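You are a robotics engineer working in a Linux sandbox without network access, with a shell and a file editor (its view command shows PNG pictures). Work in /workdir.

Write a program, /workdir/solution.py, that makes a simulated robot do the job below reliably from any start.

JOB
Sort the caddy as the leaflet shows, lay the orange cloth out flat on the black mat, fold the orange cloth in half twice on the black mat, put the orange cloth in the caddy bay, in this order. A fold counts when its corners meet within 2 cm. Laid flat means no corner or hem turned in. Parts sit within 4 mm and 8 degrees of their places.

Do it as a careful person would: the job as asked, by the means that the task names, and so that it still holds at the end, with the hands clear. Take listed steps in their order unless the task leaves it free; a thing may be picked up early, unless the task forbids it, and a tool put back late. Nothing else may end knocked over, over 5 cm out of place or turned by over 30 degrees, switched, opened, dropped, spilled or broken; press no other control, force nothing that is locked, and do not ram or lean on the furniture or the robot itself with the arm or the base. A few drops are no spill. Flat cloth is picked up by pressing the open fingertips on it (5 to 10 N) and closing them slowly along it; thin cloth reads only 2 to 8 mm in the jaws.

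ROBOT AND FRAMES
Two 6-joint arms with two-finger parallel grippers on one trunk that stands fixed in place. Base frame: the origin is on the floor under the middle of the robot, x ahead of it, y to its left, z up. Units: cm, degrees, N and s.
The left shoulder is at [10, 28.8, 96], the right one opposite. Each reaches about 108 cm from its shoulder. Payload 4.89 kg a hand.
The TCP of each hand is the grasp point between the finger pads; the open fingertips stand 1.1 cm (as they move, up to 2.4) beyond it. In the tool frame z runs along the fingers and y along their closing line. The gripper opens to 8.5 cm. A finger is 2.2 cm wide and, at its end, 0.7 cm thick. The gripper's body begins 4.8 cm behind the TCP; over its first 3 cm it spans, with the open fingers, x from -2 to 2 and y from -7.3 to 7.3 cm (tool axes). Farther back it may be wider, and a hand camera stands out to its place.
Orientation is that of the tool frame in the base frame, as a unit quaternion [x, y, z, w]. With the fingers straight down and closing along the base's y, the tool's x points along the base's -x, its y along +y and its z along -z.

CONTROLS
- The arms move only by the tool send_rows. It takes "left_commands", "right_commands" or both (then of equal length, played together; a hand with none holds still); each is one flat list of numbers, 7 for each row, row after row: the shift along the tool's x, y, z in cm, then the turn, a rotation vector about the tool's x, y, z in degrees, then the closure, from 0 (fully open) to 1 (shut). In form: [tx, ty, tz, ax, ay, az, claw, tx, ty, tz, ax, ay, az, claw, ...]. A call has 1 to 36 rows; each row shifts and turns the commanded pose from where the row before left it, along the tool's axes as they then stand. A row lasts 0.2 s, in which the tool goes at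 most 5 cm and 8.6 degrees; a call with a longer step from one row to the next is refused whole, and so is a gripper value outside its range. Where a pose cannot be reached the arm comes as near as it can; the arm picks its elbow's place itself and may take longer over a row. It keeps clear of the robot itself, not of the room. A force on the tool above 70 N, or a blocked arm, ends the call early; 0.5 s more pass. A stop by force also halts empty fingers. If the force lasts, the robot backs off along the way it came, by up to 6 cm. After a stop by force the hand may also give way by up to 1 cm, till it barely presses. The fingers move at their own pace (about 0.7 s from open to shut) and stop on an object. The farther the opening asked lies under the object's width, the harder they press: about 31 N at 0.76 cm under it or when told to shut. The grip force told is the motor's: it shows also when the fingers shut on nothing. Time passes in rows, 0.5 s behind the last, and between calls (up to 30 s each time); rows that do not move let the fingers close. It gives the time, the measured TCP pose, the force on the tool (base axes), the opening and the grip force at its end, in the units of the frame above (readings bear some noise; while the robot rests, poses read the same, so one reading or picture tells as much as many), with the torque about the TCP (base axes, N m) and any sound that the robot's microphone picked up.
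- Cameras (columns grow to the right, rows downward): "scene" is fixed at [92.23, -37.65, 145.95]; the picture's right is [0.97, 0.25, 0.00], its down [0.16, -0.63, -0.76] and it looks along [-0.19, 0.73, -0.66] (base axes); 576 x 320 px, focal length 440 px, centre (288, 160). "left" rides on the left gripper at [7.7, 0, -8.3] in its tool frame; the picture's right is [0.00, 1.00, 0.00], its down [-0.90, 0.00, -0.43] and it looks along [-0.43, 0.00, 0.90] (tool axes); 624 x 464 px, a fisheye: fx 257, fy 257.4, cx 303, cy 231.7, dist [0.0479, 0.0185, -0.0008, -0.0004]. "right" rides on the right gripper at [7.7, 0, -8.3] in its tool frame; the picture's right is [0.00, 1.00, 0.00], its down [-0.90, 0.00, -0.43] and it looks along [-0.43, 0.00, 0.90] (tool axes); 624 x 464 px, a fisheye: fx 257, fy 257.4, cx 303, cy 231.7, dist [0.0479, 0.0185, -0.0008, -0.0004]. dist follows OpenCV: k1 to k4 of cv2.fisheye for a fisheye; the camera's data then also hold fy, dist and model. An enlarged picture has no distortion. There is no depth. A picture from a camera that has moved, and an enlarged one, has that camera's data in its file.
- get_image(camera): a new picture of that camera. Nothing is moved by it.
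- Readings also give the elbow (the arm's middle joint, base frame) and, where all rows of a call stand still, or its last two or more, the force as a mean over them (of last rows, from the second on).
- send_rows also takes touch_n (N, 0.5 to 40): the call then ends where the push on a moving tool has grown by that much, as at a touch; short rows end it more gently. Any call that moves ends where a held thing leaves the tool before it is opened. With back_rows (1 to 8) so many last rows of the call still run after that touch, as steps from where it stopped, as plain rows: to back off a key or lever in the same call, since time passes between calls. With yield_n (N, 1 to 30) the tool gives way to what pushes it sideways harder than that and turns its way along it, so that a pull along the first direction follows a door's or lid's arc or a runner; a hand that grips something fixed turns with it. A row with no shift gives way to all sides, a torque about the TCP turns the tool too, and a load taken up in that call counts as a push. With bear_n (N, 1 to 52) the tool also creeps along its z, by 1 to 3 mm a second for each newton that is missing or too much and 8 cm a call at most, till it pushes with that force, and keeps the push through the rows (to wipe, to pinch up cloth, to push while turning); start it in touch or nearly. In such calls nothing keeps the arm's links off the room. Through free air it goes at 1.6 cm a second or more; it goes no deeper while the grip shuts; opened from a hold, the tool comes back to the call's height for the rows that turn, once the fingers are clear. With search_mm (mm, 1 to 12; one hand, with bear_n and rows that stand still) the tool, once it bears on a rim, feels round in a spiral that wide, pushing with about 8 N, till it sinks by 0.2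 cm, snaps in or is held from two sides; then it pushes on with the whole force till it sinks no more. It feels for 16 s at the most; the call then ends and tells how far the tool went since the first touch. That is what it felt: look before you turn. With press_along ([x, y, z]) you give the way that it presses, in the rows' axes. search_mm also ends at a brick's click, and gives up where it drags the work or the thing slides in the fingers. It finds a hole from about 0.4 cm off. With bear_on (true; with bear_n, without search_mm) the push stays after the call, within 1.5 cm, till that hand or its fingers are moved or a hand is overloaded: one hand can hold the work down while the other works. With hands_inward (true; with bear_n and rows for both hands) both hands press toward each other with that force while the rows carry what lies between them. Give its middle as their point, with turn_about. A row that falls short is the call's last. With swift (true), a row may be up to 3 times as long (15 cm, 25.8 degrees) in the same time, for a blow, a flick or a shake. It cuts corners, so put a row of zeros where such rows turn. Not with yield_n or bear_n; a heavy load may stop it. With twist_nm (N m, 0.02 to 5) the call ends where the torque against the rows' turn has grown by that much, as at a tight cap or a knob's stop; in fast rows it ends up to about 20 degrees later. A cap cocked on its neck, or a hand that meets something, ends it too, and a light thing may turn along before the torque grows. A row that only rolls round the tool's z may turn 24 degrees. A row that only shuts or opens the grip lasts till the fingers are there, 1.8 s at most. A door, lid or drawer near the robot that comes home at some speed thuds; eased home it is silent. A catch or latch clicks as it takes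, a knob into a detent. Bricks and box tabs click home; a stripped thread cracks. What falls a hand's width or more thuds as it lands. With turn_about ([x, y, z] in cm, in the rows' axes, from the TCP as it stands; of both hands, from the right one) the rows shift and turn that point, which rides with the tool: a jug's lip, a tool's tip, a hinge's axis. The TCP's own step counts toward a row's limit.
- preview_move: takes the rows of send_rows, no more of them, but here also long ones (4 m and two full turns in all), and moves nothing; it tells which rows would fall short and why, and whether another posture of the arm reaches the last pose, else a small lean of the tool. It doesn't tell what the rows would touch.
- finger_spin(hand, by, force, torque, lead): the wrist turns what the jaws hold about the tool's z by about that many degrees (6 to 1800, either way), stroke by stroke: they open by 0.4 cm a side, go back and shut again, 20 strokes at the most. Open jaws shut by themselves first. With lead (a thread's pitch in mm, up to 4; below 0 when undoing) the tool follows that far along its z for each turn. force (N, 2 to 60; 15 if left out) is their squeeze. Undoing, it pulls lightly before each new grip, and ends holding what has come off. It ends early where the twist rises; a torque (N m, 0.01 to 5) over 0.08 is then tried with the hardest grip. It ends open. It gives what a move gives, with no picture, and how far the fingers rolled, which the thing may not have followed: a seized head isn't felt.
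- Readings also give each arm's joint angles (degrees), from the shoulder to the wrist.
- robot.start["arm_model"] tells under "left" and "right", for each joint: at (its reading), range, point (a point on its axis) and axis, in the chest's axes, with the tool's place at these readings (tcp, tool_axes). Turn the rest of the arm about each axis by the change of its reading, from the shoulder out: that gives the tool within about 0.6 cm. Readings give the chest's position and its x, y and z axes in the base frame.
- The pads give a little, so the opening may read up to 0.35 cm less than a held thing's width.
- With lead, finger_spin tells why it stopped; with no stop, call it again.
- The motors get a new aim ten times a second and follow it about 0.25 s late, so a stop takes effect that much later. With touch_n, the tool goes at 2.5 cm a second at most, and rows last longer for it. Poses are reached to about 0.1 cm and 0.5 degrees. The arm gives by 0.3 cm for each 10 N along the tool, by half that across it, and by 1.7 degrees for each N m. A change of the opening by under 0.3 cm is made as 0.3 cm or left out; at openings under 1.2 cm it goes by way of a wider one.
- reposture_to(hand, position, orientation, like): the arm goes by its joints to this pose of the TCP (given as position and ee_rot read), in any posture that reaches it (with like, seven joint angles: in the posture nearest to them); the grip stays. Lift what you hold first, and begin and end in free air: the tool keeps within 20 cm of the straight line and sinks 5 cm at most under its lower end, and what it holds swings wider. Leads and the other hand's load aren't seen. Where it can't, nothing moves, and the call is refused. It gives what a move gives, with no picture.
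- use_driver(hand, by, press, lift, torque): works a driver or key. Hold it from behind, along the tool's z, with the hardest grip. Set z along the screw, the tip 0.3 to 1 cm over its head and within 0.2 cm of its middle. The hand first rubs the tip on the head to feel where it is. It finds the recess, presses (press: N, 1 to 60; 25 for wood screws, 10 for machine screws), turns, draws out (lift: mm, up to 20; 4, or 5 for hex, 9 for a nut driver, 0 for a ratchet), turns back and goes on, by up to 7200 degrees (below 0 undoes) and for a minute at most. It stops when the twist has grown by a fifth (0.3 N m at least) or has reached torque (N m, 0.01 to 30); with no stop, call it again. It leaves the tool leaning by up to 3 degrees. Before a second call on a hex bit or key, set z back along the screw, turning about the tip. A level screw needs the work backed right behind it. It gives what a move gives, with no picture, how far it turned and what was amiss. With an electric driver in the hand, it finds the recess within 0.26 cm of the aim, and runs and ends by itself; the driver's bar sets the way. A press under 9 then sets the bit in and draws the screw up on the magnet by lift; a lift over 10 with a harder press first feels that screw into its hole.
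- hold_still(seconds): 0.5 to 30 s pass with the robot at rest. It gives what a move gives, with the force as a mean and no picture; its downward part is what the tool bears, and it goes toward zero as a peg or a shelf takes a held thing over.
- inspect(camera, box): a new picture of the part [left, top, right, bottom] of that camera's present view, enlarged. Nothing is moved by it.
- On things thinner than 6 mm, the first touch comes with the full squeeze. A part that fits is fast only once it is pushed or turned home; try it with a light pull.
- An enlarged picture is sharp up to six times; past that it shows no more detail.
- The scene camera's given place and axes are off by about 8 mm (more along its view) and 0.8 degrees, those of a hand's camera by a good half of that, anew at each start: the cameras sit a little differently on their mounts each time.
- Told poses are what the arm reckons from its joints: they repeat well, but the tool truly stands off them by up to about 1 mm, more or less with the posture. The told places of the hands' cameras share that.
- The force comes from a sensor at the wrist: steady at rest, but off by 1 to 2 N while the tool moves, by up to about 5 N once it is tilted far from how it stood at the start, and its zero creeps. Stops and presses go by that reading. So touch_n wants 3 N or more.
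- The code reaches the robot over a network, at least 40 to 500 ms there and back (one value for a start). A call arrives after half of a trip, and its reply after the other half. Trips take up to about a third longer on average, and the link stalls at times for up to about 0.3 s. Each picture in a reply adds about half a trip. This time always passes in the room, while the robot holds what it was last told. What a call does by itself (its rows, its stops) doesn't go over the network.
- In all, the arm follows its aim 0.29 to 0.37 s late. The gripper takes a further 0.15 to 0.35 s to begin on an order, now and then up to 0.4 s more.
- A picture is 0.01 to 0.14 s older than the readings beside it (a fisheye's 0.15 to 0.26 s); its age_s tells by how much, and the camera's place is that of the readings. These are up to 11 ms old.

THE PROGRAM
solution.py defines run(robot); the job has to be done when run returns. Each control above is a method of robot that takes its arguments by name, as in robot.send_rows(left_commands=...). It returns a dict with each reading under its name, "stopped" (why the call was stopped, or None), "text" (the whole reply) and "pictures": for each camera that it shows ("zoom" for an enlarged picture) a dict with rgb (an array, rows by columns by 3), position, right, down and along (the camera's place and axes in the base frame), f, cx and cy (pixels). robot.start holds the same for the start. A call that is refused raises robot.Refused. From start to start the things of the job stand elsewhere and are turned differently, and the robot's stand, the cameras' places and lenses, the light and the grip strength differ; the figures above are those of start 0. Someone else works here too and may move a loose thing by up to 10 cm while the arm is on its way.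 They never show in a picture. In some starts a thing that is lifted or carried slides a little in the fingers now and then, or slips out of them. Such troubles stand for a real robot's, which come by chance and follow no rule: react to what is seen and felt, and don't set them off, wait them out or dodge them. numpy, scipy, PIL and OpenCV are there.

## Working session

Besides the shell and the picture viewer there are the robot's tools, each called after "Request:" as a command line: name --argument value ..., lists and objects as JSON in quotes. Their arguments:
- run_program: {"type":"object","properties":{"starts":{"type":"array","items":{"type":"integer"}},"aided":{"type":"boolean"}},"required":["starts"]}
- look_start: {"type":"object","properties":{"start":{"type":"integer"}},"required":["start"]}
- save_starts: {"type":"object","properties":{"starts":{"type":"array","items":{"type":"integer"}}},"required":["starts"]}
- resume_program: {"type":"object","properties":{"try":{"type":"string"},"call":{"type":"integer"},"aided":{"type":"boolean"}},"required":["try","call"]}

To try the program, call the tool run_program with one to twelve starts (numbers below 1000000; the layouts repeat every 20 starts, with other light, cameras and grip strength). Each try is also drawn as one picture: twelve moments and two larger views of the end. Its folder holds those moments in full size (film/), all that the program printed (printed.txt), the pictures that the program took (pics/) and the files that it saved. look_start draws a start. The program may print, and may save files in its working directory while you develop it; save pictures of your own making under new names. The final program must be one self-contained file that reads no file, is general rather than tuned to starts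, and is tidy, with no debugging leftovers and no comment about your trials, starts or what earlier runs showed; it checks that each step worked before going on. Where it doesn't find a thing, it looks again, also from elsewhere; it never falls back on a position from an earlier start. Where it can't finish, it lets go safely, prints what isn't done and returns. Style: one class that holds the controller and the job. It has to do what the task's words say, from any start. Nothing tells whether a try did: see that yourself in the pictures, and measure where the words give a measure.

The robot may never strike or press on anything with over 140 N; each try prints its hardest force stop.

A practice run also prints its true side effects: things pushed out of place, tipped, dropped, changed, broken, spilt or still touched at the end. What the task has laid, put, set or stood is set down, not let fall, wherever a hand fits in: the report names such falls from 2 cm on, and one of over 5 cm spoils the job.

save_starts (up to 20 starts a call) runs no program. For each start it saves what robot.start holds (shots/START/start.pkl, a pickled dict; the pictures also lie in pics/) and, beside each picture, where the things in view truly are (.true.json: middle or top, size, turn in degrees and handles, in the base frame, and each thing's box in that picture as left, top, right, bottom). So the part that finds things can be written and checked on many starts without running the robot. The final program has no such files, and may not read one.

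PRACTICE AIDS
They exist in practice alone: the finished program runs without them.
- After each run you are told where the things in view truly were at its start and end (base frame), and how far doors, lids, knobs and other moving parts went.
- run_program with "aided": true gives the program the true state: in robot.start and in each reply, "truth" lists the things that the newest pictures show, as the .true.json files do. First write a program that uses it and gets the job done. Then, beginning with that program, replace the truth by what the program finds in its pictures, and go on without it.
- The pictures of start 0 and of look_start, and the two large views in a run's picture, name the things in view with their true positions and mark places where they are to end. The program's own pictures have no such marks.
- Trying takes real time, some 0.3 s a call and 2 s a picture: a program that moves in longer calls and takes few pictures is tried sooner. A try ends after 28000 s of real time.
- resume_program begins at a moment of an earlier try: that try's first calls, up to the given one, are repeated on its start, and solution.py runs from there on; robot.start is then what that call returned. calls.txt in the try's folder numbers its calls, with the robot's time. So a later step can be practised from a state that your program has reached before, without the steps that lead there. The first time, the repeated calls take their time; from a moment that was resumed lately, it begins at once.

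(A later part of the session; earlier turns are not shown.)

View /workdir/v/m.png

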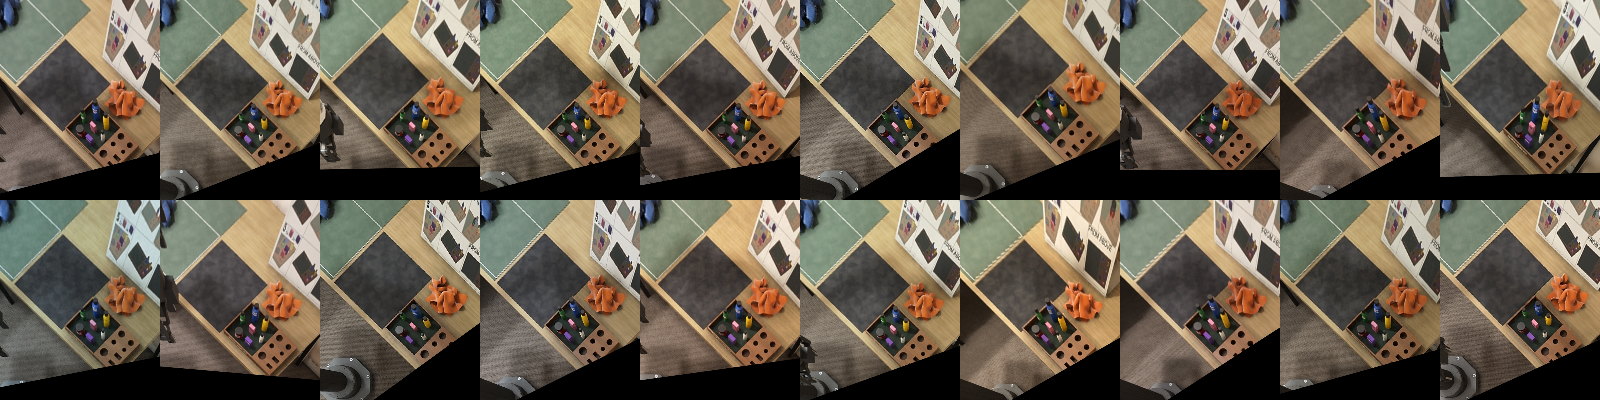

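```bash
cd /workdir; ls; ls dev; cat dev/base.py; cat dev/p1lib.py; cat dev/geo.py
```

```text
dev
pics
runs
shots
solution.py
start0
v
base.py
geo.py
last.sh
mont.py
ov.py
p1.py
p1lib.py
import numpy as np, cv2, pickle, time
from scipy.spatial.transform import Rotation as Rot
U = np.array([1, -1, 0]) / 2 ** .5; V = np.array([1, 1, 0]) / 2 ** .5; Z = np.array([0, 0, 1.])
def uv(u, v, z): return u * U + v * V + z * Z
def touv(p): p = np.array(p); return np.stack([p @ U, p @ V, p[..., 2]], -1).round(1).tolist()
def tipz(w): return 1.1 + np.sqrt(5.75 ** 2 - (3.7 - (8.53 - w) / 2) ** 2) - 4.4
def cl(w): return float(np.clip(1 - w / 8.53, 0, 1))
def orient(yaw, tilt=0.0, roll=0.0):
    return Rot.from_euler('z', yaw, degrees=True).as_matrix() @ Rot.from_euler('y', -tilt, degrees=True).as_matrix() @ Rot.from_euler('x', roll, degrees=True).as_matrix() @ np.diag([-1., 1, -1])
def tcp(tip, R, w=0):
    """TCP that puts the lowest edge of the fingertips at the height of tip, their middle over it."""
    return np.array(tip) - R[:, 2] * tipz(w) + Z * (1.1 * abs(R[2, 0]) + (w / 2 + .7) * abs(R[2, 1]))

LOG = open('log.txt', 'w')
def print(*a):
    LOG.write(' '.join(map(str, a)) + '\n'); LOG.flush()
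class Dev:
    def __init__(s, robot):
        s.r = robot; s.last = robot.start; s.n = 0; s.t0 = time.time()
        s.claw = {h: (1. if s.last[h + '_opening'] < 1.2 else cl(s.last[h + '_opening'])) for h in ('left', 'right')}
        s.scene = (robot.start.get('pictures') or {}).get('scene') or robot.get_image(camera='scene')['pictures']['scene']
    def pose(s, h):
        return np.array(s.last[h + '_position'], float), Rot.from_quat(s.last[h + '_ee_rot']).as_matrix()
    def go(s, step=4.0, turn=7.5, left=None, right=None, quiet=False, **k):
        ways = {h: w for h, w in (('left', left), ('right', right)) if w}
        st = {h: s.pose(h) for h in ways}; rows = {h: [] for h in ways}
        for i in range(max(map(len, ways.values()))):
            seg = {}; n = 1
            for h, way in ways.items():
                p, R = st[h]; w = way[i] if i < len(way) else (None, None)
                q = p if w[0] is None else np.array(w[0], float); Q = R if w[1] is None else w[1]
                if len(w) > 2: s.claw[h] = w[2]
                rv = Rot.from_matrix(R.T @ Q).as_rotvec(degrees=True)
                n = max(n, int(np.ceil(max(np.linalg.norm(q - p) / step, np.linalg.norm(rv) / turn))))
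                seg[h] = q - p, rv; st[h] = q, Q; seg[h] += (R,)
            for h, (d, rv, R) in seg.items():
                dR = Rot.from_rotvec(rv / n, degrees=True).as_matrix()
                for _ in range(n):
                    rows[h].append([*(R.T @ d / n), *(rv / n), s.claw[h]]); R = R @ dR
        s.send(rows, **k)
        if not quiet: s.show(ways, st)
        return s.last
    def show(s, hands, st=None):
        r = s.last
        for h in hands:
            e = '' if st is None else 'err %.2f' % np.linalg.norm(st[h][0] - r[h + '_position'])
            print(h[0], 't', r['time_s'], touv(r[h + '_position']), e, 'F', r[h + '_contact_force'], 'o', r[h + '_opening'], r[h + '_grip_force'], [int(a) for a in r[h + '_joint angles']])
    def send(s, rows, **k):
        N = len(next(iter(rows.values())))
        for i in range(0, N, 36):
            s.last = s.r.send_rows(**{h + '_commands': [float(v) for r in x[i:i + 36] for v in r] for h, x in rows.items()}, **k)
            if s.last['stopped']:
                print('STOP', s.last['stopped'][:90]); break
        return s.last
    def pic(s, cam, box=None, name=None):
        r = s.r.get_image(camera=cam) if box is None else s.r.inspect(camera=cam, box=box)
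        p = r['pictures'][cam if box is None else 'zoom']
        name = name or 'e%02d' % s.n; s.n += 1
        pickle.dump((p, r.get('truth'), {k: v for k, v in s.last.items() if k != 'pictures'}), open(name + '.pkl', 'wb'))
        cv2.imwrite(name + '.png', np.ascontiguousarray(p['rgb'][:, :, ::-1]))
        s.truth = r.get('truth')
        return p
    def cloth(s):
        T = s.truth
        for t in (T.get('things', []) if isinstance(T, dict) else T or []):
            if t['name'] == 'orange cloth':
                c = np.array(t['own_corners'])
                print('  e%02d cloth' % (s.n - 1), touv(c), 'open', t['lies_open'], 'top', t['top_z'], {k: v for k, v in t.items() if k not in ('name','centre','corners','own_corners','lies_open','top_z','box')} or '', 'wall', int(time.time() - s.t0))
                return c
    def zoom(s, X=uv(15, 78, 77), half=100):
        p = s.scene
        q = np.array(X) - p['position']; x = p['cx'] + p['f'] * (q @ p['right']) / (q @ p['along']); y = p['cy'] + p['f'] * (q @ p['down']) / (q @ p['along'])
        box = [max(0, x - half), max(0, y - half / 1.8), min(576, x + half), min(320, y + half / 1.8)]
        s.pic('scene', [int(b) for b in box]); return s.cloth()
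    def top(s):
        s.go(left=[(uv(15, 78, 100) + [6, 0, 0], orient(0), 0)], quiet=True)
        s.pic('left', [150, 0, 470, 290]); return s.cloth()
    def pinch(s, h, tip, R, w=4.0, force=7, high=6):
        P = tcp(tip, R, w)
        s.go(**{h: [(P + high * Z, R, cl(w)), (P + 1.2 * Z, R)]}, quiet=True)
        s.go(**{h: [(P - Z, R)]}, touch_n=4, step=0.25)
        down = (R.T @ -Z).tolist()
        s.send({h: [[0, 0, 0, 0, 0, 0, x] for x in np.r_[[cl(w)] * 3, np.linspace(cl(w), 1, 10), 1, 1]]}, bear_n=force, press_along=down); s.claw[h] = 1.
        s.show([h])
        if s.last['stopped']: s.send({h: [[0, 0, 0, 0, 0, 0, 1]]}); s.show([h])
    def up(s, h, dz, **k):
        s.go(**{h: [(s.pose(h)[0] + dz * Z, None)]}, **k)
    def release(s, h, w=4.0, n=5):
        s.send({h: [[0, 0, 0, 0, 0, 0, x] for x in np.r_[np.linspace(1, cl(w), n), cl(w)]]}); s.claw[h] = cl(w)

    def hem(s, h, edge, inward, R, gather=2.5, out=0.5, force=7, high=5):
        w = gather + out; sg = np.sign(R[:, 1] @ inward)
        P = tcp(edge + inward * (gather - w / 2), R, w)
        s.go(**{h: [(P + high * Z, R, cl(w)), (P + 1.0 * Z, R)]}, quiet=True)
        s.go(**{h: [(P - Z, R)]}, touch_n=4, step=0.25, quiet=True)
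        down = (R.T @ -Z).tolist(); n = 6
        rows = [[0, 0, 0, 0, 0, 0, cl(w)]] * 2 + [[0, sg * w / 2 / n, 0, 0, 0, 0, x] for x in np.linspace(cl(w), 1, n + 1)[1:]] + [[0, 0, 0, 0, 0, 0, 1]]
        s.send({h: rows}, bear_n=force, press_along=down); s.claw[h] = 1.
        s.show([h])
        if s.last['stopped']: s.send({h: [[0, 0, 0, 0, 0, 0, 1]]}); s.show([h])
    def pinch2(s, grips, w=4.5, force=7, high=5):
        P = {h: tcp(t, R, w) for h, (t, R) in grips.items()}
        s.go(**{h: [(P[h] + high * Z, R, cl(w)), (P[h] + 1.2 * Z, R)] for h, (t, R) in grips.items()}, quiet=True)
        for h, (t, R) in grips.items():
            s.go(**{h: [(P[h] - Z, R)]}, touch_n=3, step=0.25, quiet=True)
        s.send({h: [[0, 0, 0, 0, 0, 0, cl(w)]] * 4 for h in grips}, bear_n=force)
        ws = list(np.linspace(w, 1.6, int(round((w - 1.6) / .7)) + 1)[1:]) + [0, 0]
        s.send({h: [[0, 0, 0, 0, 0, 0, cl(x)] for x in ws] for h in grips}, bear_n=force)
        for h in grips: s.claw[h] = 1.
        s.show(grips)
        if s.last['stopped']: s.send({h: [[0, 0, 0, 0, 0, 0, 1]] for h in grips}); s.show(grips)
    def open(s, hands, w):
        s.send({h: [[0, 0, 0, 0, 0, 0, cl(w)]] for h in hands})
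        for h in hands: s.claw[h] = cl(w)
def unit(a): a = np.array(a, float); a[2] = 0; return a / np.linalg.norm(a)
def head(a): return np.degrees(np.arctan2(a[1], a[0]))
EDGE = 58.6
def side(pitch, skew=0):
    """Tool heading along +v, pitched down, closing in the upright plane."""
    R = orient(-45 + skew, 0, 90 - pitch)
    assert R[:, 2] @ V * (90 - pitch) >= -1e-6
    return R
def shove(d, p, n, T, n2, w=8.5, force=5):
    """press on p with the open fingers (heading n), take it to T (heading n2)"""
    R = orient(head(n)); Q = tcp([p[0], p[1], 74.6], R, w)
    d.go(left=[(Q + 6 * Z, R, cl(w)), (Q + 1.8 * Z, R)], quiet=True)
    d.go(left=[(Q - Z, R)], touch_n=3, step=.25, quiet=True)
    d.send({'left': [[0, 0, 0, 0, 0, 0, cl(w)]] * 3}, bear_n=force)
    d.go(left=[([T[0], T[1], d.pose('left')[0][2]], orient(head(n2)))], turn=4, step=1.5, bear_n=force)
    d.up('left', 8, quiet=True)
def edge_grip(d, u, pitch=18, w=5.0, z=74.2, pics=True):
    R = side(pitch); y = R[:, 1] * np.sign(R[2, 1]); z_ = R[:, 2]
    at = lambda tip, w: tip + y * w / 2 - z_ * tipz(w)
    low = uv(u, EDGE - .25, 70.8)
    d.go(left=[(uv(u, EDGE - 8, 86), R, cl(w)), (at(low - 5 * V, w), R), (at(low, w), R)], quiet=True)
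    if pics: d.zoom(uv(u, 60, 75), 45)
    tip = uv(u, EDGE - .55, z)
    d.go(left=[(at(tip, w), R)], step=1)
    if pics: d.zoom(uv(u, 60, 75), 45)
    d.go(left=[(at(tip, x), R, cl(x)) for x in (4, 3, 2, 0)], step=4, quiet=True)
    d.send({'left': [[0, 0, 0, 0, 0, 0, 1]]}); d.show(['left'])
    if pics: d.zoom(uv(u, 60, 75), 45)
    return tip
def tips(tip, pitch, skew=0):
    R = side(pitch, skew); return tip - R[:, 2] * tipz(0), R
def cam_R(p):
    u, _, vt = np.linalg.svd(np.array([p['right'], p['down'], p['along']], float).T); return u @ vt
def proj(p, X):
    q = (np.asarray(X, float) - p['position']) @ cam_R(p); f = np.array([p['f'], p.get('fy', p['f'])]); o = np.array([p['cx'], p['cy']])
    if p.get('model') != 'fisheye': return q[..., :2] / q[..., 2:] * f + o
    r = np.hypot(q[..., 0], q[..., 1]) + 1e-12; t = np.arctan2(r, q[..., 2]); k = p['dist']; t2 = t * t
    return q[..., :2] * (t * (1 + t2 * (k[0] + t2 * (k[1] + t2 * (k[2] + t2 * k[3])))) / r)[..., None] * f + o
def over(d, name, c=(15, 78)):
    R = orient(-45)
    d.go(left=[(uv(c[0] + 3.5, c[1], 104), R, 0)], quiet=True)
    d.send({'left': [[0] * 7]})
    d.pic('left', [125, 0, 480, 275], name=name); c = d.cloth(); print(name)
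    return c
def pinch_at(c, i, inset=3.2):
    """point inside corner i, and the outward direction"""
    o = unit(c[i] - c.mean(0)); p = c[i] - inset * o; p[2] = 74.4
    return p, o
def near(a, ref, period=180): return ref + (a - ref + period / 2) % period - period / 2
RB = uv(34, -25.5, 0); LB = uv(-25.5, 34, 0)
def tilt_for(base, p, yaw):
    r = np.linalg.norm((p - base)[:2]); return float(np.clip((r - 86) * 2.3, 0, 30))
def park(d): d.go(right=[(d.pose('right')[0] * [1, 1, 0] + max(88, d.pose('right')[0][2]) * Z, None), (uv(30, 42, 98), orient(45, 10))], quiet=True)
def is_flat(c):
    s = [np.linalg.norm(c[k] - c[k - 1]) for k in range(4)] + [np.linalg.norm(c[k] - c[k - 2]) / 2 ** .5 for k in range(2)]
    print('sides', np.round(s, 1)); return min(s) > 25.8

def jaw(f, pitch, sgn, skew=0):
    """sgn +1: left end of the hem. The camera is on the outer side."""
    out = sgn * np.cross(Z, f); p, k = np.radians([pitch, skew])
    z0 = np.cos(p) * f - np.sin(p) * Z
    z = np.cos(k) * z0 - np.sin(k) * out; x = np.cos(k) * out + np.sin(k) * z0
    return np.array([x, np.cross(z, x), z]).T
def edge_grips(d, spots, w=5.0):
    Rs = {h: jaw(V, 18, s, k) for h, (u, s, k) in spots.items()}
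    def at(h, out, z, x):
        R = Rs[h]; y = R[:, 1] * np.sign(R[2, 1]); u, s, k = spots[h]
        return (uv(u, EDGE - out - 1.1 * np.sin(np.radians(k)), z) + y * x / 2 - R[:, 2] * tipz(x), R, cl(x))
    d.go(**{h: [(uv(spots[h][0], EDGE - 9, 88), Rs[h], cl(w)), at(h, 5, 70.8, w), at(h, .25, 70.8, w)] for h in spots})
    d.go(**{h: [at(h, .55, 74.2, w)] for h in spots}, step=1, quiet=True)
    d.go(**{h: [at(h, .55, 74.2, x) for x in (4, 3, 2, 0)] for h in spots}, quiet=True)
    d.send({h: [[0, 0, 0, 0, 0, 0, 1]] for h in spots}); d.show(spots)
def press(d, p, yaw, w=8.5, force=5):
    R = orient(yaw); Q = tcp([p[0], p[1], 74.4], R, w)
    d.go(left=[(Q + 7 * Z, R, cl(w)), (Q + 1.8 * Z, R)], quiet=True)
    d.go(left=[(Q - Z, R)], touch_n=3, step=.3, quiet=True)
    d.send({'left': [[0, 0, 0, 0, 0, 0, cl(w)]] * 2}, bear_n=force)
def slide(d, way, force=5):
    z = d.pose('left')[0][2]
    d.go(left=[([p[0], p[1], z], orient(y)) for p, y in way], turn=6, step=1.5, bear_n=force)
    d.up('left', 8, quiet=True)

def pinch(d, grips, w=4.5, force=7, high=5):
    P = {h: tcp(t, R, w) for h, (t, R) in grips.items()}
    d.go(**{h: [(P[h] + high * Z, R, cl(w)), (P[h] + 1.2 * Z, R)] for h, (t, R) in grips.items()}, quiet=True)
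    for h, (t, R) in grips.items():
        d.go(**{h: [(P[h] - Z, R)]}, touch_n=3, step=0.25, quiet=True)
    d.send({h: [[0, 0, 0, 0, 0, 0, cl(w)]] * 4 for h in grips}, bear_n=force)
    ws = list(np.linspace(w, 1.6, int(round((w - 1.6) / .7)) + 1)[1:]) + [0, 0]
    d.send({h: [[0, 0, 0, 0, 0, 0, cl(x)] for x in ws] for h in grips}, bear_n=force)
    for h in grips: d.claw[h] = 1.
    d.send({h: [[0, 0, 0, 0, 0, 0, 1]] * 2 for h in grips}); d.show(grips)
def hang_lay(d, cr, cl_, P):
    a = unit(cl_ - cr); n = np.cross(Z, a); w = 4.4
    if P:
        pr, pl = cr + 3.4 * a + 1.5 * n, cl_ - 3.4 * a + 1.5 * n
        RR = RL = orient(head(-n)); sep = np.linalg.norm((pl - pr)[:2]) - w + .6
        hi = lambda t: orient(-45, 0, t); RL2 = orient(-45); vr = 61.2 + 3.4 + w / 2 - .3; ue = 29 - 1.5
    else:
        pr, pl = cr + 2.1 * a + 2.85 * n, cl_ - 1.5 * a + 2.85 * n
        RR, RL = orient(head(a), 10), orient(head(a)); sep = np.linalg.norm((pl - pr)[:2]) - .2
        hi = lambda t: orient(45, t); RL2 = orient(45); vr = 61.8 + 2.1; ue = 29 - 2.85 - w / 2
    pr[2] = pl[2] = 74.4
    d.go(left=[(pl + 12 * Z, RL, cl(w))], right=[(pr + 16 * Z - 10 * V, RR, cl(w))], quiet=True)
    pinch(d, {'right': (pr, RR), 'left': (pl, RL)}, w)
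    def play(*way, **k):
        d.go(left=[(uv(u, vr + sep, z) - RL2[:, 2] * tipz(0), RL2) for u, z, t in way], right=[(uv(u, vr, z) - hi(t)[:, 2] * tipz(0), hi(t)) for u, z, t in way], **k)
    play((ue - 2, 80, 10), (15, 97, 22), (ue - 25.5, 103, 30), step=2.5)
    d.zoom(uv(5, 76, 90), 110)
    play((ue - 25.5, 99.5, 28), (ue - 22, 97.5, 27), (ue - 17, 94, 23), (ue - 12, 89, 18), (ue - 5, 81, 14), (ue - 1.5, 77, 10), (ue - 1.5, 75.2, 10 if not P else 7), step=2)
    for h in ('right', 'left'): d.go(**{h: [(d.pose(h)[0] - 1.5 * Z, None)]}, touch_n=3, step=.25, quiet=True)
    d.send({h: [[0, 0, 0, 0, 0, 0, 1]] * 3 for h in ('left', 'right')}, bear_n=4)
    d.zoom(half=100)
    S = {h: d.pose(h) for h in ('left', 'right')}; out = {'left': V, 'right': -V} if P else {'left': U, 'right': U}
    d.go(**{h: [(p + out[h] * x / 2 + U * 1.5 * x / w - Z * (tipz(0) - tipz(x)), R, cl(x)) for x in np.linspace(1.4, w, 6)] + [(p + out[h] * w / 2 + 2.0 * U - Z * (tipz(0) - tipz(w)), R)] * 3 for h, (p, R) in S.items()}, bear_n=4)
    d.go(**{h: [(d.pose(h)[0] + 9 * Z, None)] for h in S}, quiet=True)
    park(d)
def hang_fold(d, c, sg):
    o = np.argsort(c @ V); n_, f_ = sorted(o[:2], key=lambda x: c[x] @ U), sorted(o[2:], key=lambda x: c[x] @ U)
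    mn, mf = c[n_].mean(0), c[f_].mean(0); e = unit(mf - mn)
    en, ef = unit(c[n_[1]] - c[n_[0]]), unit(c[f_[1]] - c[f_[0]])
    pr, pl = mn + 1.9 * e, mf - 1.5 * e; pr[2] = pl[2] = 74.4
    RR = orient(head(en) + 90, 16); RL = orient(head(ef) + 90, 0)
    d.go(left=[(pl + 14 * Z, RL, cl(4.5))], right=[(pr + 14 * Z - 8 * V, RR, cl(4.5))], quiet=True)
    pinch(d, {'right': (pr, RR), 'left': (pl, RL)}, 4.5)
    x = np.cross(e, Z)
    def both(*w, step=1.5):
        d.go(left=[(tcp(pl + sg * u * x + z * Z, RL), RL) for u, z in w], right=[(tcp(pr + sg * u * x + z * Z, RR), RR) for u, z in w], step=step)
    both((0, 13), (-8, 14), (-7, 11), (-2, 8), (5, 2.5), (10, 0.4))
    d.open(['left', 'right'], 3)
    d.go(step=1.5, left=[(d.pose('left')[0] + 8 * Z, None)], right=[(d.pose('right')[0] + 8 * Z, None)], quiet=True)
    park(d)
    c = over(d, 'd_fold')
    print('MISMATCH', touv(c[n_[0]] - c[n_[1]]), touv(c[f_[0]] - c[f_[1]]))
import numpy as np, cv2, pickle
from scipy.spatial.transform import Rotation as Rot
class Cam:
    def __init__(s,p):
        s.p=p; s.rgb=p['rgb']; s.c=np.array(p['position'],float)
        R=np.array([p['right'],p['down'],p['along']],float).T
        u,_,vt=np.linalg.svd(R); s.R=u@vt
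        s.f=np.array([p['f'],p.get('fy',p['f'])]); s.o=np.array([p['cx'],p['cy']]); s.k=np.array(p['dist']) if p.get('model')=='fisheye' else None
    def proj(s,X):
        q=(np.asarray(X,float)-s.c)@s.R
        if s.k is None: return q[...,:2]/q[...,2:]*s.f+s.o
        r=np.hypot(q[...,0],q[...,1])+1e-12; t=np.arctan2(r,q[...,2]); t2=t*t
        d=t*(1+t2*(s.k[0]+t2*(s.k[1]+t2*(s.k[2]+t2*s.k[3]))))
        return q[...,:2]*(d/r)[...,None]*s.f+s.o
    def ray(s,px):
        m=(np.asarray(px,float)-s.o)/s.f
        if s.k is None: d=np.concatenate([m,np.ones(m.shape[:-1]+(1,))],-1)
        else:
            r=np.linalg.norm(m,axis=-1)+1e-12; t=r.copy()
            for _ in range(12):
                t2=t*t; t=r/(1+t2*(s.k[0]+t2*(s.k[1]+t2*(s.k[2]+t2*s.k[3]))))
            d=np.concatenate([m*(np.sin(t)/r)[...,None],np.cos(t)[...,None]],-1)
        d=d@s.R.T
        return d/np.linalg.norm(d,axis=-1,keepdims=True)
    def hit(s,px,z):
        d=s.ray(px); return s.c+d*((z-s.c[2])/d[...,2])[...,None]
def tri(obs):
    A=np.zeros((3,3)); b=np.zeros(3)
    for c,px in obs:
        d=c.ray(px); M=np.eye(3)-np.outer(d,d); A+=M; b+=M@c.c
    return np.linalg.solve(A,b)
def load(f): return Cam(pickle.load(open(f,'rb'))[0])
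U=np.array([1,-1,0])/2**.5; V=np.array([1,1,0])/2**.5
def ortho(c,u0,u1,v0,v1,z,s=20):
    uu,vv=np.meshgrid(np.arange(u0,u1,1/s),np.arange(v1,v0,-1/s))
    X=uu[...,None]*U+vv[...,None]*V+[0,0,z]
    m=c.proj(X).astype(np.float32)
    return cv2.remap(c.rgb,m[...,0],m[...,1],cv2.INTER_CUBIC)
class Arm:
    def __init__(s,m,chest=(0,0,96)):
        k=[i for i in range(7) if np.linalg.norm(m['axis'][i])>.5]
        s.at=np.array(m['at'])[k]; s.rng=np.array(m['range'])[k]; s.pt=np.array(m['point'])[k]+chest
        s.ax=np.array(m['axis'])[k]; s.ax/=np.linalg.norm(s.ax,axis=1)[:,None]
        s.tcp=np.array(m['tcp'])+chest; s.R=np.array(m['tool_axes']).T
    def fk(s,q):
        R=np.eye(3); t=np.zeros(3); P=[];A=[]
        for i in range(6):
            P.append(R@s.pt[i]+t); A.append(R@s.ax[i])
            Q=Rot.from_rotvec(s.ax[i]*np.radians(q[i]-s.at[i])).as_matrix()
            t=t+R@(s.pt[i]-Q@s.pt[i]); R=R@Q
        return R@s.tcp+t,R@s.R,np.array(P),np.array(A)
    def ik(s,p,R,q=None,lim=True):
        q=s.at.copy() if q is None else np.array(q,float)
        for _ in range(100):
            x,Q,P,A=s.fk(q)
            e=np.r_[p-x,20*Rot.from_matrix(R@Q.T).as_rotvec()]
            if np.linalg.norm(e)<.02: break
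            J=np.vstack([np.cross(A,x-P).T,20*A.T])
            d=J.T@np.linalg.solve(J@J.T+1*np.eye(6),e); d=np.degrees(d); d*=min(1,15/np.abs(d).max())
            q=q+d; q[:5]=np.clip(q[:5],s.rng[:5,0],s.rng[:5,1])
        q[5]=(q[5]+180)%360-180
        return q,np.linalg.norm(e)
```

```bash
cd /workdir; cat runs/019_start1/solution.py | tail -120; cat dev/last.sh; cat dev/mont.py; cat dev/ov.py; cat /tmp/a.py
```

```text
                return c
    def zoom(s, X=uv(15, 78, 77), half=100):
        p = s.scene
        q = np.array(X) - p['position']; x = p['cx'] + p['f'] * (q @ p['right']) / (q @ p['along']); y = p['cy'] + p['f'] * (q @ p['down']) / (q @ p['along'])
        box = [max(0, x - half), max(0, y - half / 1.8), min(576, x + half), min(320, y + half / 1.8)]
        s.pic('scene', [int(b) for b in box]); return s.cloth()
    def top(s):
        s.go(left=[(uv(15, 78, 100) + [6, 0, 0], orient(0), 0)], quiet=True)
        s.pic('left', [150, 0, 470, 290]); return s.cloth()
    def pinch(s, h, tip, R, w=4.0, force=7, high=6):
        P = tcp(tip, R, w)
        s.go(**{h: [(P + high * Z, R, cl(w)), (P + 1.2 * Z, R)]}, quiet=True)
        s.go(**{h: [(P - Z, R)]}, touch_n=4, step=0.25)
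        down = (R.T @ -Z).tolist()
        s.send({h: [[0, 0, 0, 0, 0, 0, x] for x in np.r_[[cl(w)] * 3, np.linspace(cl(w), 1, 10), 1, 1]]}, bear_n=force, press_along=down); s.claw[h] = 1.
        s.show([h])
        if s.last['stopped']: s.send({h: [[0, 0, 0, 0, 0, 0, 1]]}); s.show([h])
    def up(s, h, dz, **k):
        s.go(**{h: [(s.pose(h)[0] + dz * Z, None)]}, **k)
    def release(s, h, w=4.0, n=5):
        s.send({h: [[0, 0, 0, 0, 0, 0, x] for x in np.r_[np.linspace(1, cl(w), n), cl(w)]]}); s.claw[h] = cl(w)

    def hem(s, h, edge, inward, R, gather=2.5, out=0.5, force=7, high=5):
        w = gather + out; sg = np.sign(R[:, 1] @ inward)
        P = tcp(edge + inward * (gather - w / 2), R, w)
        s.go(**{h: [(P + high * Z, R, cl(w)), (P + 1.0 * Z, R)]}, quiet=True)
        s.go(**{h: [(P - Z, R)]}, touch_n=4, step=0.25, quiet=True)
        down = (R.T @ -Z).tolist(); n = 6
        rows = [[0, 0, 0, 0, 0, 0, cl(w)]] * 2 + [[0, sg * w / 2 / n, 0, 0, 0, 0, x] for x in np.linspace(cl(w), 1, n + 1)[1:]] + [[0, 0, 0, 0, 0, 0, 1]]
        s.send({h: rows}, bear_n=force, press_along=down); s.claw[h] = 1.
        s.show([h])
        if s.last['stopped']: s.send({h: [[0, 0, 0, 0, 0, 0, 1]]}); s.show([h])
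    def pinch2(s, grips, w=4.5, force=7, high=5):
        P = {h: tcp(t, R, w) for h, (t, R) in grips.items()}
        s.go(**{h: [(P[h] + high * Z, R, cl(w)), (P[h] + 1.2 * Z, R)] for h, (t, R) in grips.items()}, quiet=True)
        for h, (t, R) in grips.items():
            s.go(**{h: [(P[h] - Z, R)]}, touch_n=3, step=0.25, quiet=True)
        s.send({h: [[0, 0, 0, 0, 0, 0, cl(w)]] * 4 for h in grips}, bear_n=force)
        ws = list(np.linspace(w, 1.6, int(round((w - 1.6) / .7)) + 1)[1:]) + [0, 0]
        s.send({h: [[0, 0, 0, 0, 0, 0, cl(x)] for x in ws] for h in grips}, bear_n=force)
        for h in grips: s.claw[h] = 1.
        s.show(grips)
        if s.last['stopped']: s.send({h: [[0, 0, 0, 0, 0, 0, 1]] for h in grips}); s.show(grips)
    def open(s, hands, w):
        s.send({h: [[0, 0, 0, 0, 0, 0, cl(w)]] for h in hands})
        for h in hands: s.claw[h] = cl(w)
def unit(a): a = np.array(a, float); a[2] = 0; return a / np.linalg.norm(a)
def head(a): return np.degrees(np.arctan2(a[1], a[0]))
EDGE = 58.6
def side(pitch, skew=0):
    """Tool heading along +v, pitched down, closing in the upright plane."""
    R = orient(-45 + skew, 0, 90 - pitch)
    assert R[:, 2] @ V * (90 - pitch) >= -1e-6
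    return R
def shove(d, p, n, T, n2, w=8.5, force=5):
    """press on p with the open fingers (heading n), take it to T (heading n2)"""
    R = orient(head(n)); Q = tcp([p[0], p[1], 74.6], R, w)
    d.go(left=[(Q + 6 * Z, R, cl(w)), (Q + 1.8 * Z, R)], quiet=True)
    d.go(left=[(Q - Z, R)], touch_n=3, step=.25, quiet=True)
    d.send({'left': [[0, 0, 0, 0, 0, 0, cl(w)]] * 3}, bear_n=force)
    d.go(left=[([T[0], T[1], d.pose('left')[0][2]], orient(head(n2)))], turn=4, step=1.5, bear_n=force)
    d.up('left', 8, quiet=True)
def edge_grip(d, u, pitch=18, w=5.0, z=74.2, pics=True):
    R = side(pitch); y = R[:, 1] * np.sign(R[2, 1]); z_ = R[:, 2]
    at = lambda tip, w: tip + y * w / 2 - z_ * tipz(w)
    low = uv(u, EDGE - .25, 70.8)
    d.go(left=[(uv(u, EDGE - 8, 86), R, cl(w)), (at(low - 5 * V, w), R), (at(low, w), R)], quiet=True)
    if pics: d.zoom(uv(u, 60, 75), 45)
    tip = uv(u, EDGE - .55, z)
    d.go(left=[(at(tip, w), R)], step=1)
    if pics: d.zoom(uv(u, 60, 75), 45)
    d.go(left=[(at(tip, x), R, cl(x)) for x in (4, 3, 2, 0)], step=4, quiet=True)
    d.send({'left': [[0, 0, 0, 0, 0, 0, 1]]}); d.show(['left'])
    if pics: d.zoom(uv(u, 60, 75), 45)
    return tip
def tips(tip, pitch, skew=0):
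    R = side(pitch, skew); return tip - R[:, 2] * tipz(0), R
def run(robot):
    d = Dev(robot)
    c=d.zoom(half=80)
    e=unit(c[0]+c[3]-c[1]-c[2]); n=np.cross(e,Z)
    near=(c[1]+c[2])/2
    p=near+6.6*n+12*e
    d.go(right=[(uv(35,35,100),None)],quiet=True)
    shove(d,p,n,uv(18,EDGE-2.4+12,0),U)
    d.go(left=[(uv(12,60,100),None)],quiet=True)
    c=d.zoom(half=90)
    off=5.5
    u=(c[1]+c[2])@U/2+off; far=(c[0]+c[3])/2
    tip=edge_grip(d,u)
    depth=2.4-0.55; uf=far@U+off; vf=far@V-depth; v0=tip@V
    way=[]
    for f,h,pt in ((.08,4,35),(.25,8,60),(.5,9.5,85)):
        way.append(tips(uv(u+(uf-u)*f,v0+(vf-v0)*f,74.3+h),pt))
    d.go(left=way,step=1.5)
    d.zoom(half=90)
    way=[]
    for f,h,pt in ((.75,7,110),(.92,3.8,125),(1,1.6,135)):
        way.append(tips(uv(u+(uf-u)*f,v0+(vf-v0)*f,74.3+h),pt))
    d.go(left=way,step=1.5)
    d.zoom(half=80)
    R=d.pose('left')[1]
    d.go(left=[(d.pose('left')[0]+.3*Z,R,cl(2))]); d.open(['left'],2)
    d.go(left=[(d.pose('left')[0]-5*R[:,2]+V,R),(d.pose('left')[0]-5*R[:,2]+8*Z,R)],step=1.5)
    c=d.zoom(half=80)
    d.top()
    m=c.mean(0); p=m+6.6*U-6.6*V
    shove(d,p,U,uv(18,EDGE-2.6+6.6,0),U)
    tip=edge_grip(d,18)
    way=[tips(uv(18,v,z),pt) for v,z,pt in ((58.5,78,30),(62,84,55),(68,90,80),(72,91,90))]
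    d.go(left=way,step=1.5)
    d.zoom(uv(18,72,82),80)
    way=[tips(uv(18,v,z),pt) for v,z,pt in ((88,91,90),(87,87,90),(84,83,85),(80,79,75),(77,76.3,65))]
    d.go(left=way,step=1.5)
    d.zoom(half=80)
    R=d.pose('left')[1]
    d.go(left=[(d.pose('left')[0]+.3*Z,R,cl(3))]); d.open(['left'],3)
    d.go(left=[(d.pose('left')[0]-5*R[:,2],R),(d.pose('left')[0]-5*R[:,2]+8*Z,R)],step=1.5)
    c=d.zoom(half=80)
    d.top()
# prints the folders of the newest run
n=$(ls -d /workdir/runs/* | sort | tail -1 | sed 's/_start.*//'); ls -d ${n}_* | sort -V
import sys,cv2,numpy as np,glob,os
out=sys.argv[1]; cols=int(sys.argv[2]); W=int(sys.argv[3]); fs=sys.argv[4:]
ims=[]
for f in fs:
    im=cv2.imread(f); h=int(im.shape[0]*W/im.shape[1]); im=cv2.resize(im,(W,h),interpolation=cv2.INTER_AREA)
    cv2.putText(im,os.path.basename(f)[:-4],(3,14),0,0.5,(0,255,255),1); ims.append(im)
rows=[]
for i in range(0,len(ims),cols):
    r=ims[i:i+cols]; H=max(a.shape[0] for a in r)
    r=[np.pad(a,((0,H-a.shape[0]),(0,0),(0,0))) for a in r]+[np.zeros((H,W,3),np.uint8)]*(cols-len(r))
    rows.append(np.hstack(r))
cv2.imwrite(out,np.vstack(rows))
import sys; sys.path.insert(0,'/workdir/dev')
from geo import *
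import os
def grid(f,u0=-5,u1=40,v0=56,v1=101,s=10,z=74.4):
    p,T,_=pickle.load(open(f,'rb')); c=Cam(p); im=ortho(c,u0,u1,v0,v1,z,s)[:,:,::-1].copy()
    for u in range(0,u1,10):
        for v in range(60,v1,10): cv2.drawMarker(im,(int((u-u0)*s),int((v1-v)*s)),(255,255,0),0,6)
    for t in (T.get('things',[]) if isinstance(T,dict) else T or []):
        if t['name']=='orange cloth':
            for i,q in enumerate(np.array(t['own_corners'])):
                cv2.circle(im,(int((q@U-u0)*s),int((v1-q@V)*s)),3,(0,255,0),1)
            cv2.putText(im,str(t['lies_open']),(5,30),0,.5,(255,255,255))
    cv2.putText(im,f.split('/')[-2][4:]+' '+os.path.basename(f)[:-4],(5,14),0,.5,(255,255,255))
    return im
if __name__=='__main__':
    cols=int(sys.argv[1]); s=int(sys.argv[2]); ims=[grid(f,s=s) for f in sys.argv[3:]]
    while len(ims)%cols: ims.append(ims[0]*0)
    cv2.imwrite('/workdir/v/m.png',np.vstack([np.hstack(ims[i:i+cols]) for i in range(0,len(ims),cols)]))
import sys; sys.path.insert(0,'dev')
from geo import *
def plan(c,z,s=1,x0=35,x1=115,y0=-15,y1=85):
    xx,yy=np.meshgrid(np.arange(x0,x1,1/s),np.arange(y1,y0,-1/s))
    m=c.proj(np.dstack([xx,yy,xx*0+z])).astype(np.float32)
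    return cv2.remap(c.blur if s==1 else c.rgb,m[...,0],m[...,1],cv2.INTER_LINEAR)
ims=[]
for k in range(20):
    s=pickle.load(open(f'shots/{k}/start.pkl','rb'))
    C={n:Cam(p) for n,p in s['pictures'].items()}
    for c in C.values(): c.blur=cv2.GaussianBlur(c.rgb,(0,0),2)
    zs=np.arange(55,92,1.); sc=[]
    for z in zs:
        P={n:plan(c,z).astype(float) for n,c in C.items()}
        t=0
        for h in ('left','right'):
            ok=(P['scene'].min(2)>8)&(P[h].min(2)>8)
            f=lambda a:np.log(a[ok]+10)@np.array([[.33,1,0],[.33,-1,1],[.33,0,-1]])
            a,b=f(P['scene']),f(P[h]); a-=a.mean(0); b-=b.mean(0)
            t+=((a*b).sum(0)/np.sqrt((a*a).sum(0)*(b*b).sum(0))).mean()
        sc.append(t)
    z=zs[np.argmax(sc)]; print(k,z,round(max(sc),2),np.round(s['left_position']),np.round(s['right_position']),np.round(s['pictures']['scene']['position']))
    ims.append(plan(C['scene'],z,2)[:,:,::-1])
cv2.imwrite('v/m.png',np.vstack([np.hstack(ims[:10]),np.hstack(ims[10:])]))
```

View /workdir/start0/pics/000_scene.png

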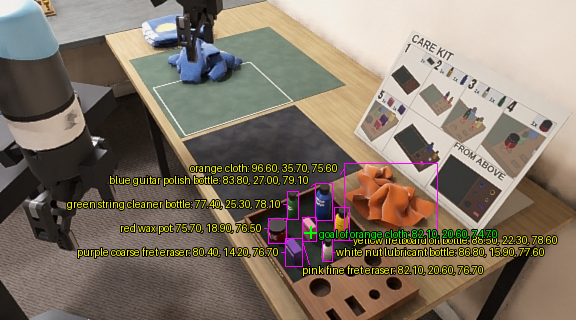

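```bash
cd /workdir; ls runs/003_start0 runs/002* runs/001* | head -80; cat shots/0/pics/000_scene.true.json | head -c 5000; ls shots/0/pics
```

```text
runs/002_start1:
pics

runs/003_start0:
a.pkl
a.png
az.pkl
az.png
b.pkl
b.png
bz.pkl
bz.png
c.pkl
c.png
caddy.pkl
caddy.png
calls.txt
d.pkl
d.png
film
film.png
leaf.pkl
leaf.png
leaf2.pkl
leaf2.png
pics
printed.txt
solution.py
{"time_s": 0.0, "things": [{"name": "blue guitar polish bottle", "centre": [83.8, 27.0, 79.1], "size": [3.2, 3.2, 8.8], "yaw": -45.0, "tilt": 0, "foot_top_z": [74.7, 83.5], "box": [315, 183, 332, 220]}, {"name": "yellow fretboard oil bottle", "centre": [88.5, 22.3, 78.6], "size": [2.7, 2.7, 7.8], "yaw": -45.0, "tilt": 0, "foot_top_z": [74.7, 82.5], "box": [334, 207, 349, 240]}, {"name": "green string cleaner bottle", "centre": [77.4, 25.3, 78.1], "size": [2.3, 2.3, 6.8], "yaw": -45.0, "tilt": 0, "foot_top_z": [74.7, 81.5], "box": [287, 191, 298, 219]}, {"name": "white nut lubricant bottle", "centre": [86.8, 15.9, 77.6], "size": [1.9, 1.9, 5.8], "yaw": -45.0, "tilt": 0, "foot_top_z": [74.7, 80.5], "box": [322, 237, 332, 261]}, {"name": "red wax pot", "centre": [75.7, 18.9, 76.5], "size": [3.8, 3.8, 3.6], "yaw": -45.0, "tilt": 0, "foot_top_z": [74.7, 78.3], "box": [268, 218, 286, 243]}, {"name": "purple coarse fret eraser", "centre": [80.4, 14.2, 76.7], "size": [3.6, 1.8, 4.0], "yaw": -45.0, "tilt": 0, "foot_top_z": [74.7, 78.7], "box": [285, 238, 302, 266]}, {"name": "pink fine fret eraser", "centre": [82.1, 20.6, 76.7], "size": [3.0, 1.5, 4.0], "yaw": -45.0, "tilt": 0, "foot_top_z": [74.7, 78.7], "box": [302, 217, 316, 241]}, {"name": "orange cloth", "centre": [96.6, 35.7, 75.6], "corners": [[99.2, 26.5, 74.1], [108.1, 36.4, 74.2], [96.6, 45.8, 74.1], [87.1, 35.0, 74.1]], "top_z": 80.0, "own_corners":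 [[96.6, 45.8, 74.1], [87.1, 35.0, 74.1], [99.2, 26.5, 74.1], [108.1, 36.4, 74.2]], "lies_open": 0.32, "box": [344, 163, 437, 232]}, {"name": "black mat", "top": [66.5, 44.6, 74.2], "size": [33.0, 35.0], "yaw": -45.0}, {"name": "caddy bay", "top": [82.1, 20.6, 74.7], "size": [18.8, 18.8], "yaw": -45.0}]}000_left.json
000_left.png
000_left.true.json
000_right.json
000_right.png
000_right.true.json
000_scene.json
000_scene.png
000_scene.true.jsonls: cannot access 'runs/001*': No such file or directory
```

```bash
cd /workdir; python3 dev/mont.py v/m.png 3 620 runs/003_start0/{a,az,b,bz,c,leaf}.png; cat runs/003_start0/solution.py | tail -30
```

```text
    def go(s, h, *way, step=4.0, turn=7.5, **k):
        r = s.send(h, s.rows(h, way, step, turn), **k)
        print(h, 't', r['time_s'], r[h + '_position'], r[h + '_ee_rot'], 'F', r[h + '_contact_force'], 'o', r[h + '_opening'], r[h + '_joint angles'], list(r.get('pictures', {})))
        return r
    def pic(s, cam, name, box=None):
        r = s.r.get_image(camera=cam) if box is None else s.r.inspect(camera=cam, box=box)
        p = r['pictures'][cam if box is None else 'zoom']
        pickle.dump((p, r.get('truth'), {k: v for k, v in s.last.items() if k != 'pictures'}), open(name + '.pkl', 'wb'))
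        cv2.imwrite(name + '.png', np.ascontiguousarray(p['rgb'][:, :, ::-1]))
        return p

def run(robot):
    d = Dev(robot)
    t0=time.time()
    d.pic('scene', 'leaf', [350, 20, 550, 240]); print(time.time()-t0)
    d.pic('scene', 'leaf2', [425, 130, 515, 230])
    d.pic('scene', 'caddy', [240, 160, 440, 320])
    r=d.go('left', ([85, 18, 100], orient(-15, 0)))
    print(r['text']); print(r.keys()); print(time.time()-t0)
    d.pic('left', 'a')
    d.pic('left', 'az', [160, 40, 460, 300])
    r=d.go('left', ([90, 42, 100], orient(45, 20)))
    d.pic('left', 'b')
    d.pic('left', 'bz', [160, 40, 460, 300])
    r=d.go('left', ([92, 36, 97], orient(0, -10)))
    d.pic('left', 'c')
    r=d.go('left', ([70, 45, 105], orient(45, -20)))
    d.pic('left', 'd')
    print(robot.preview_move(left_commands=[-40,0,0,0,0,0,0])['text'])
    print(time.time()-t0)
```

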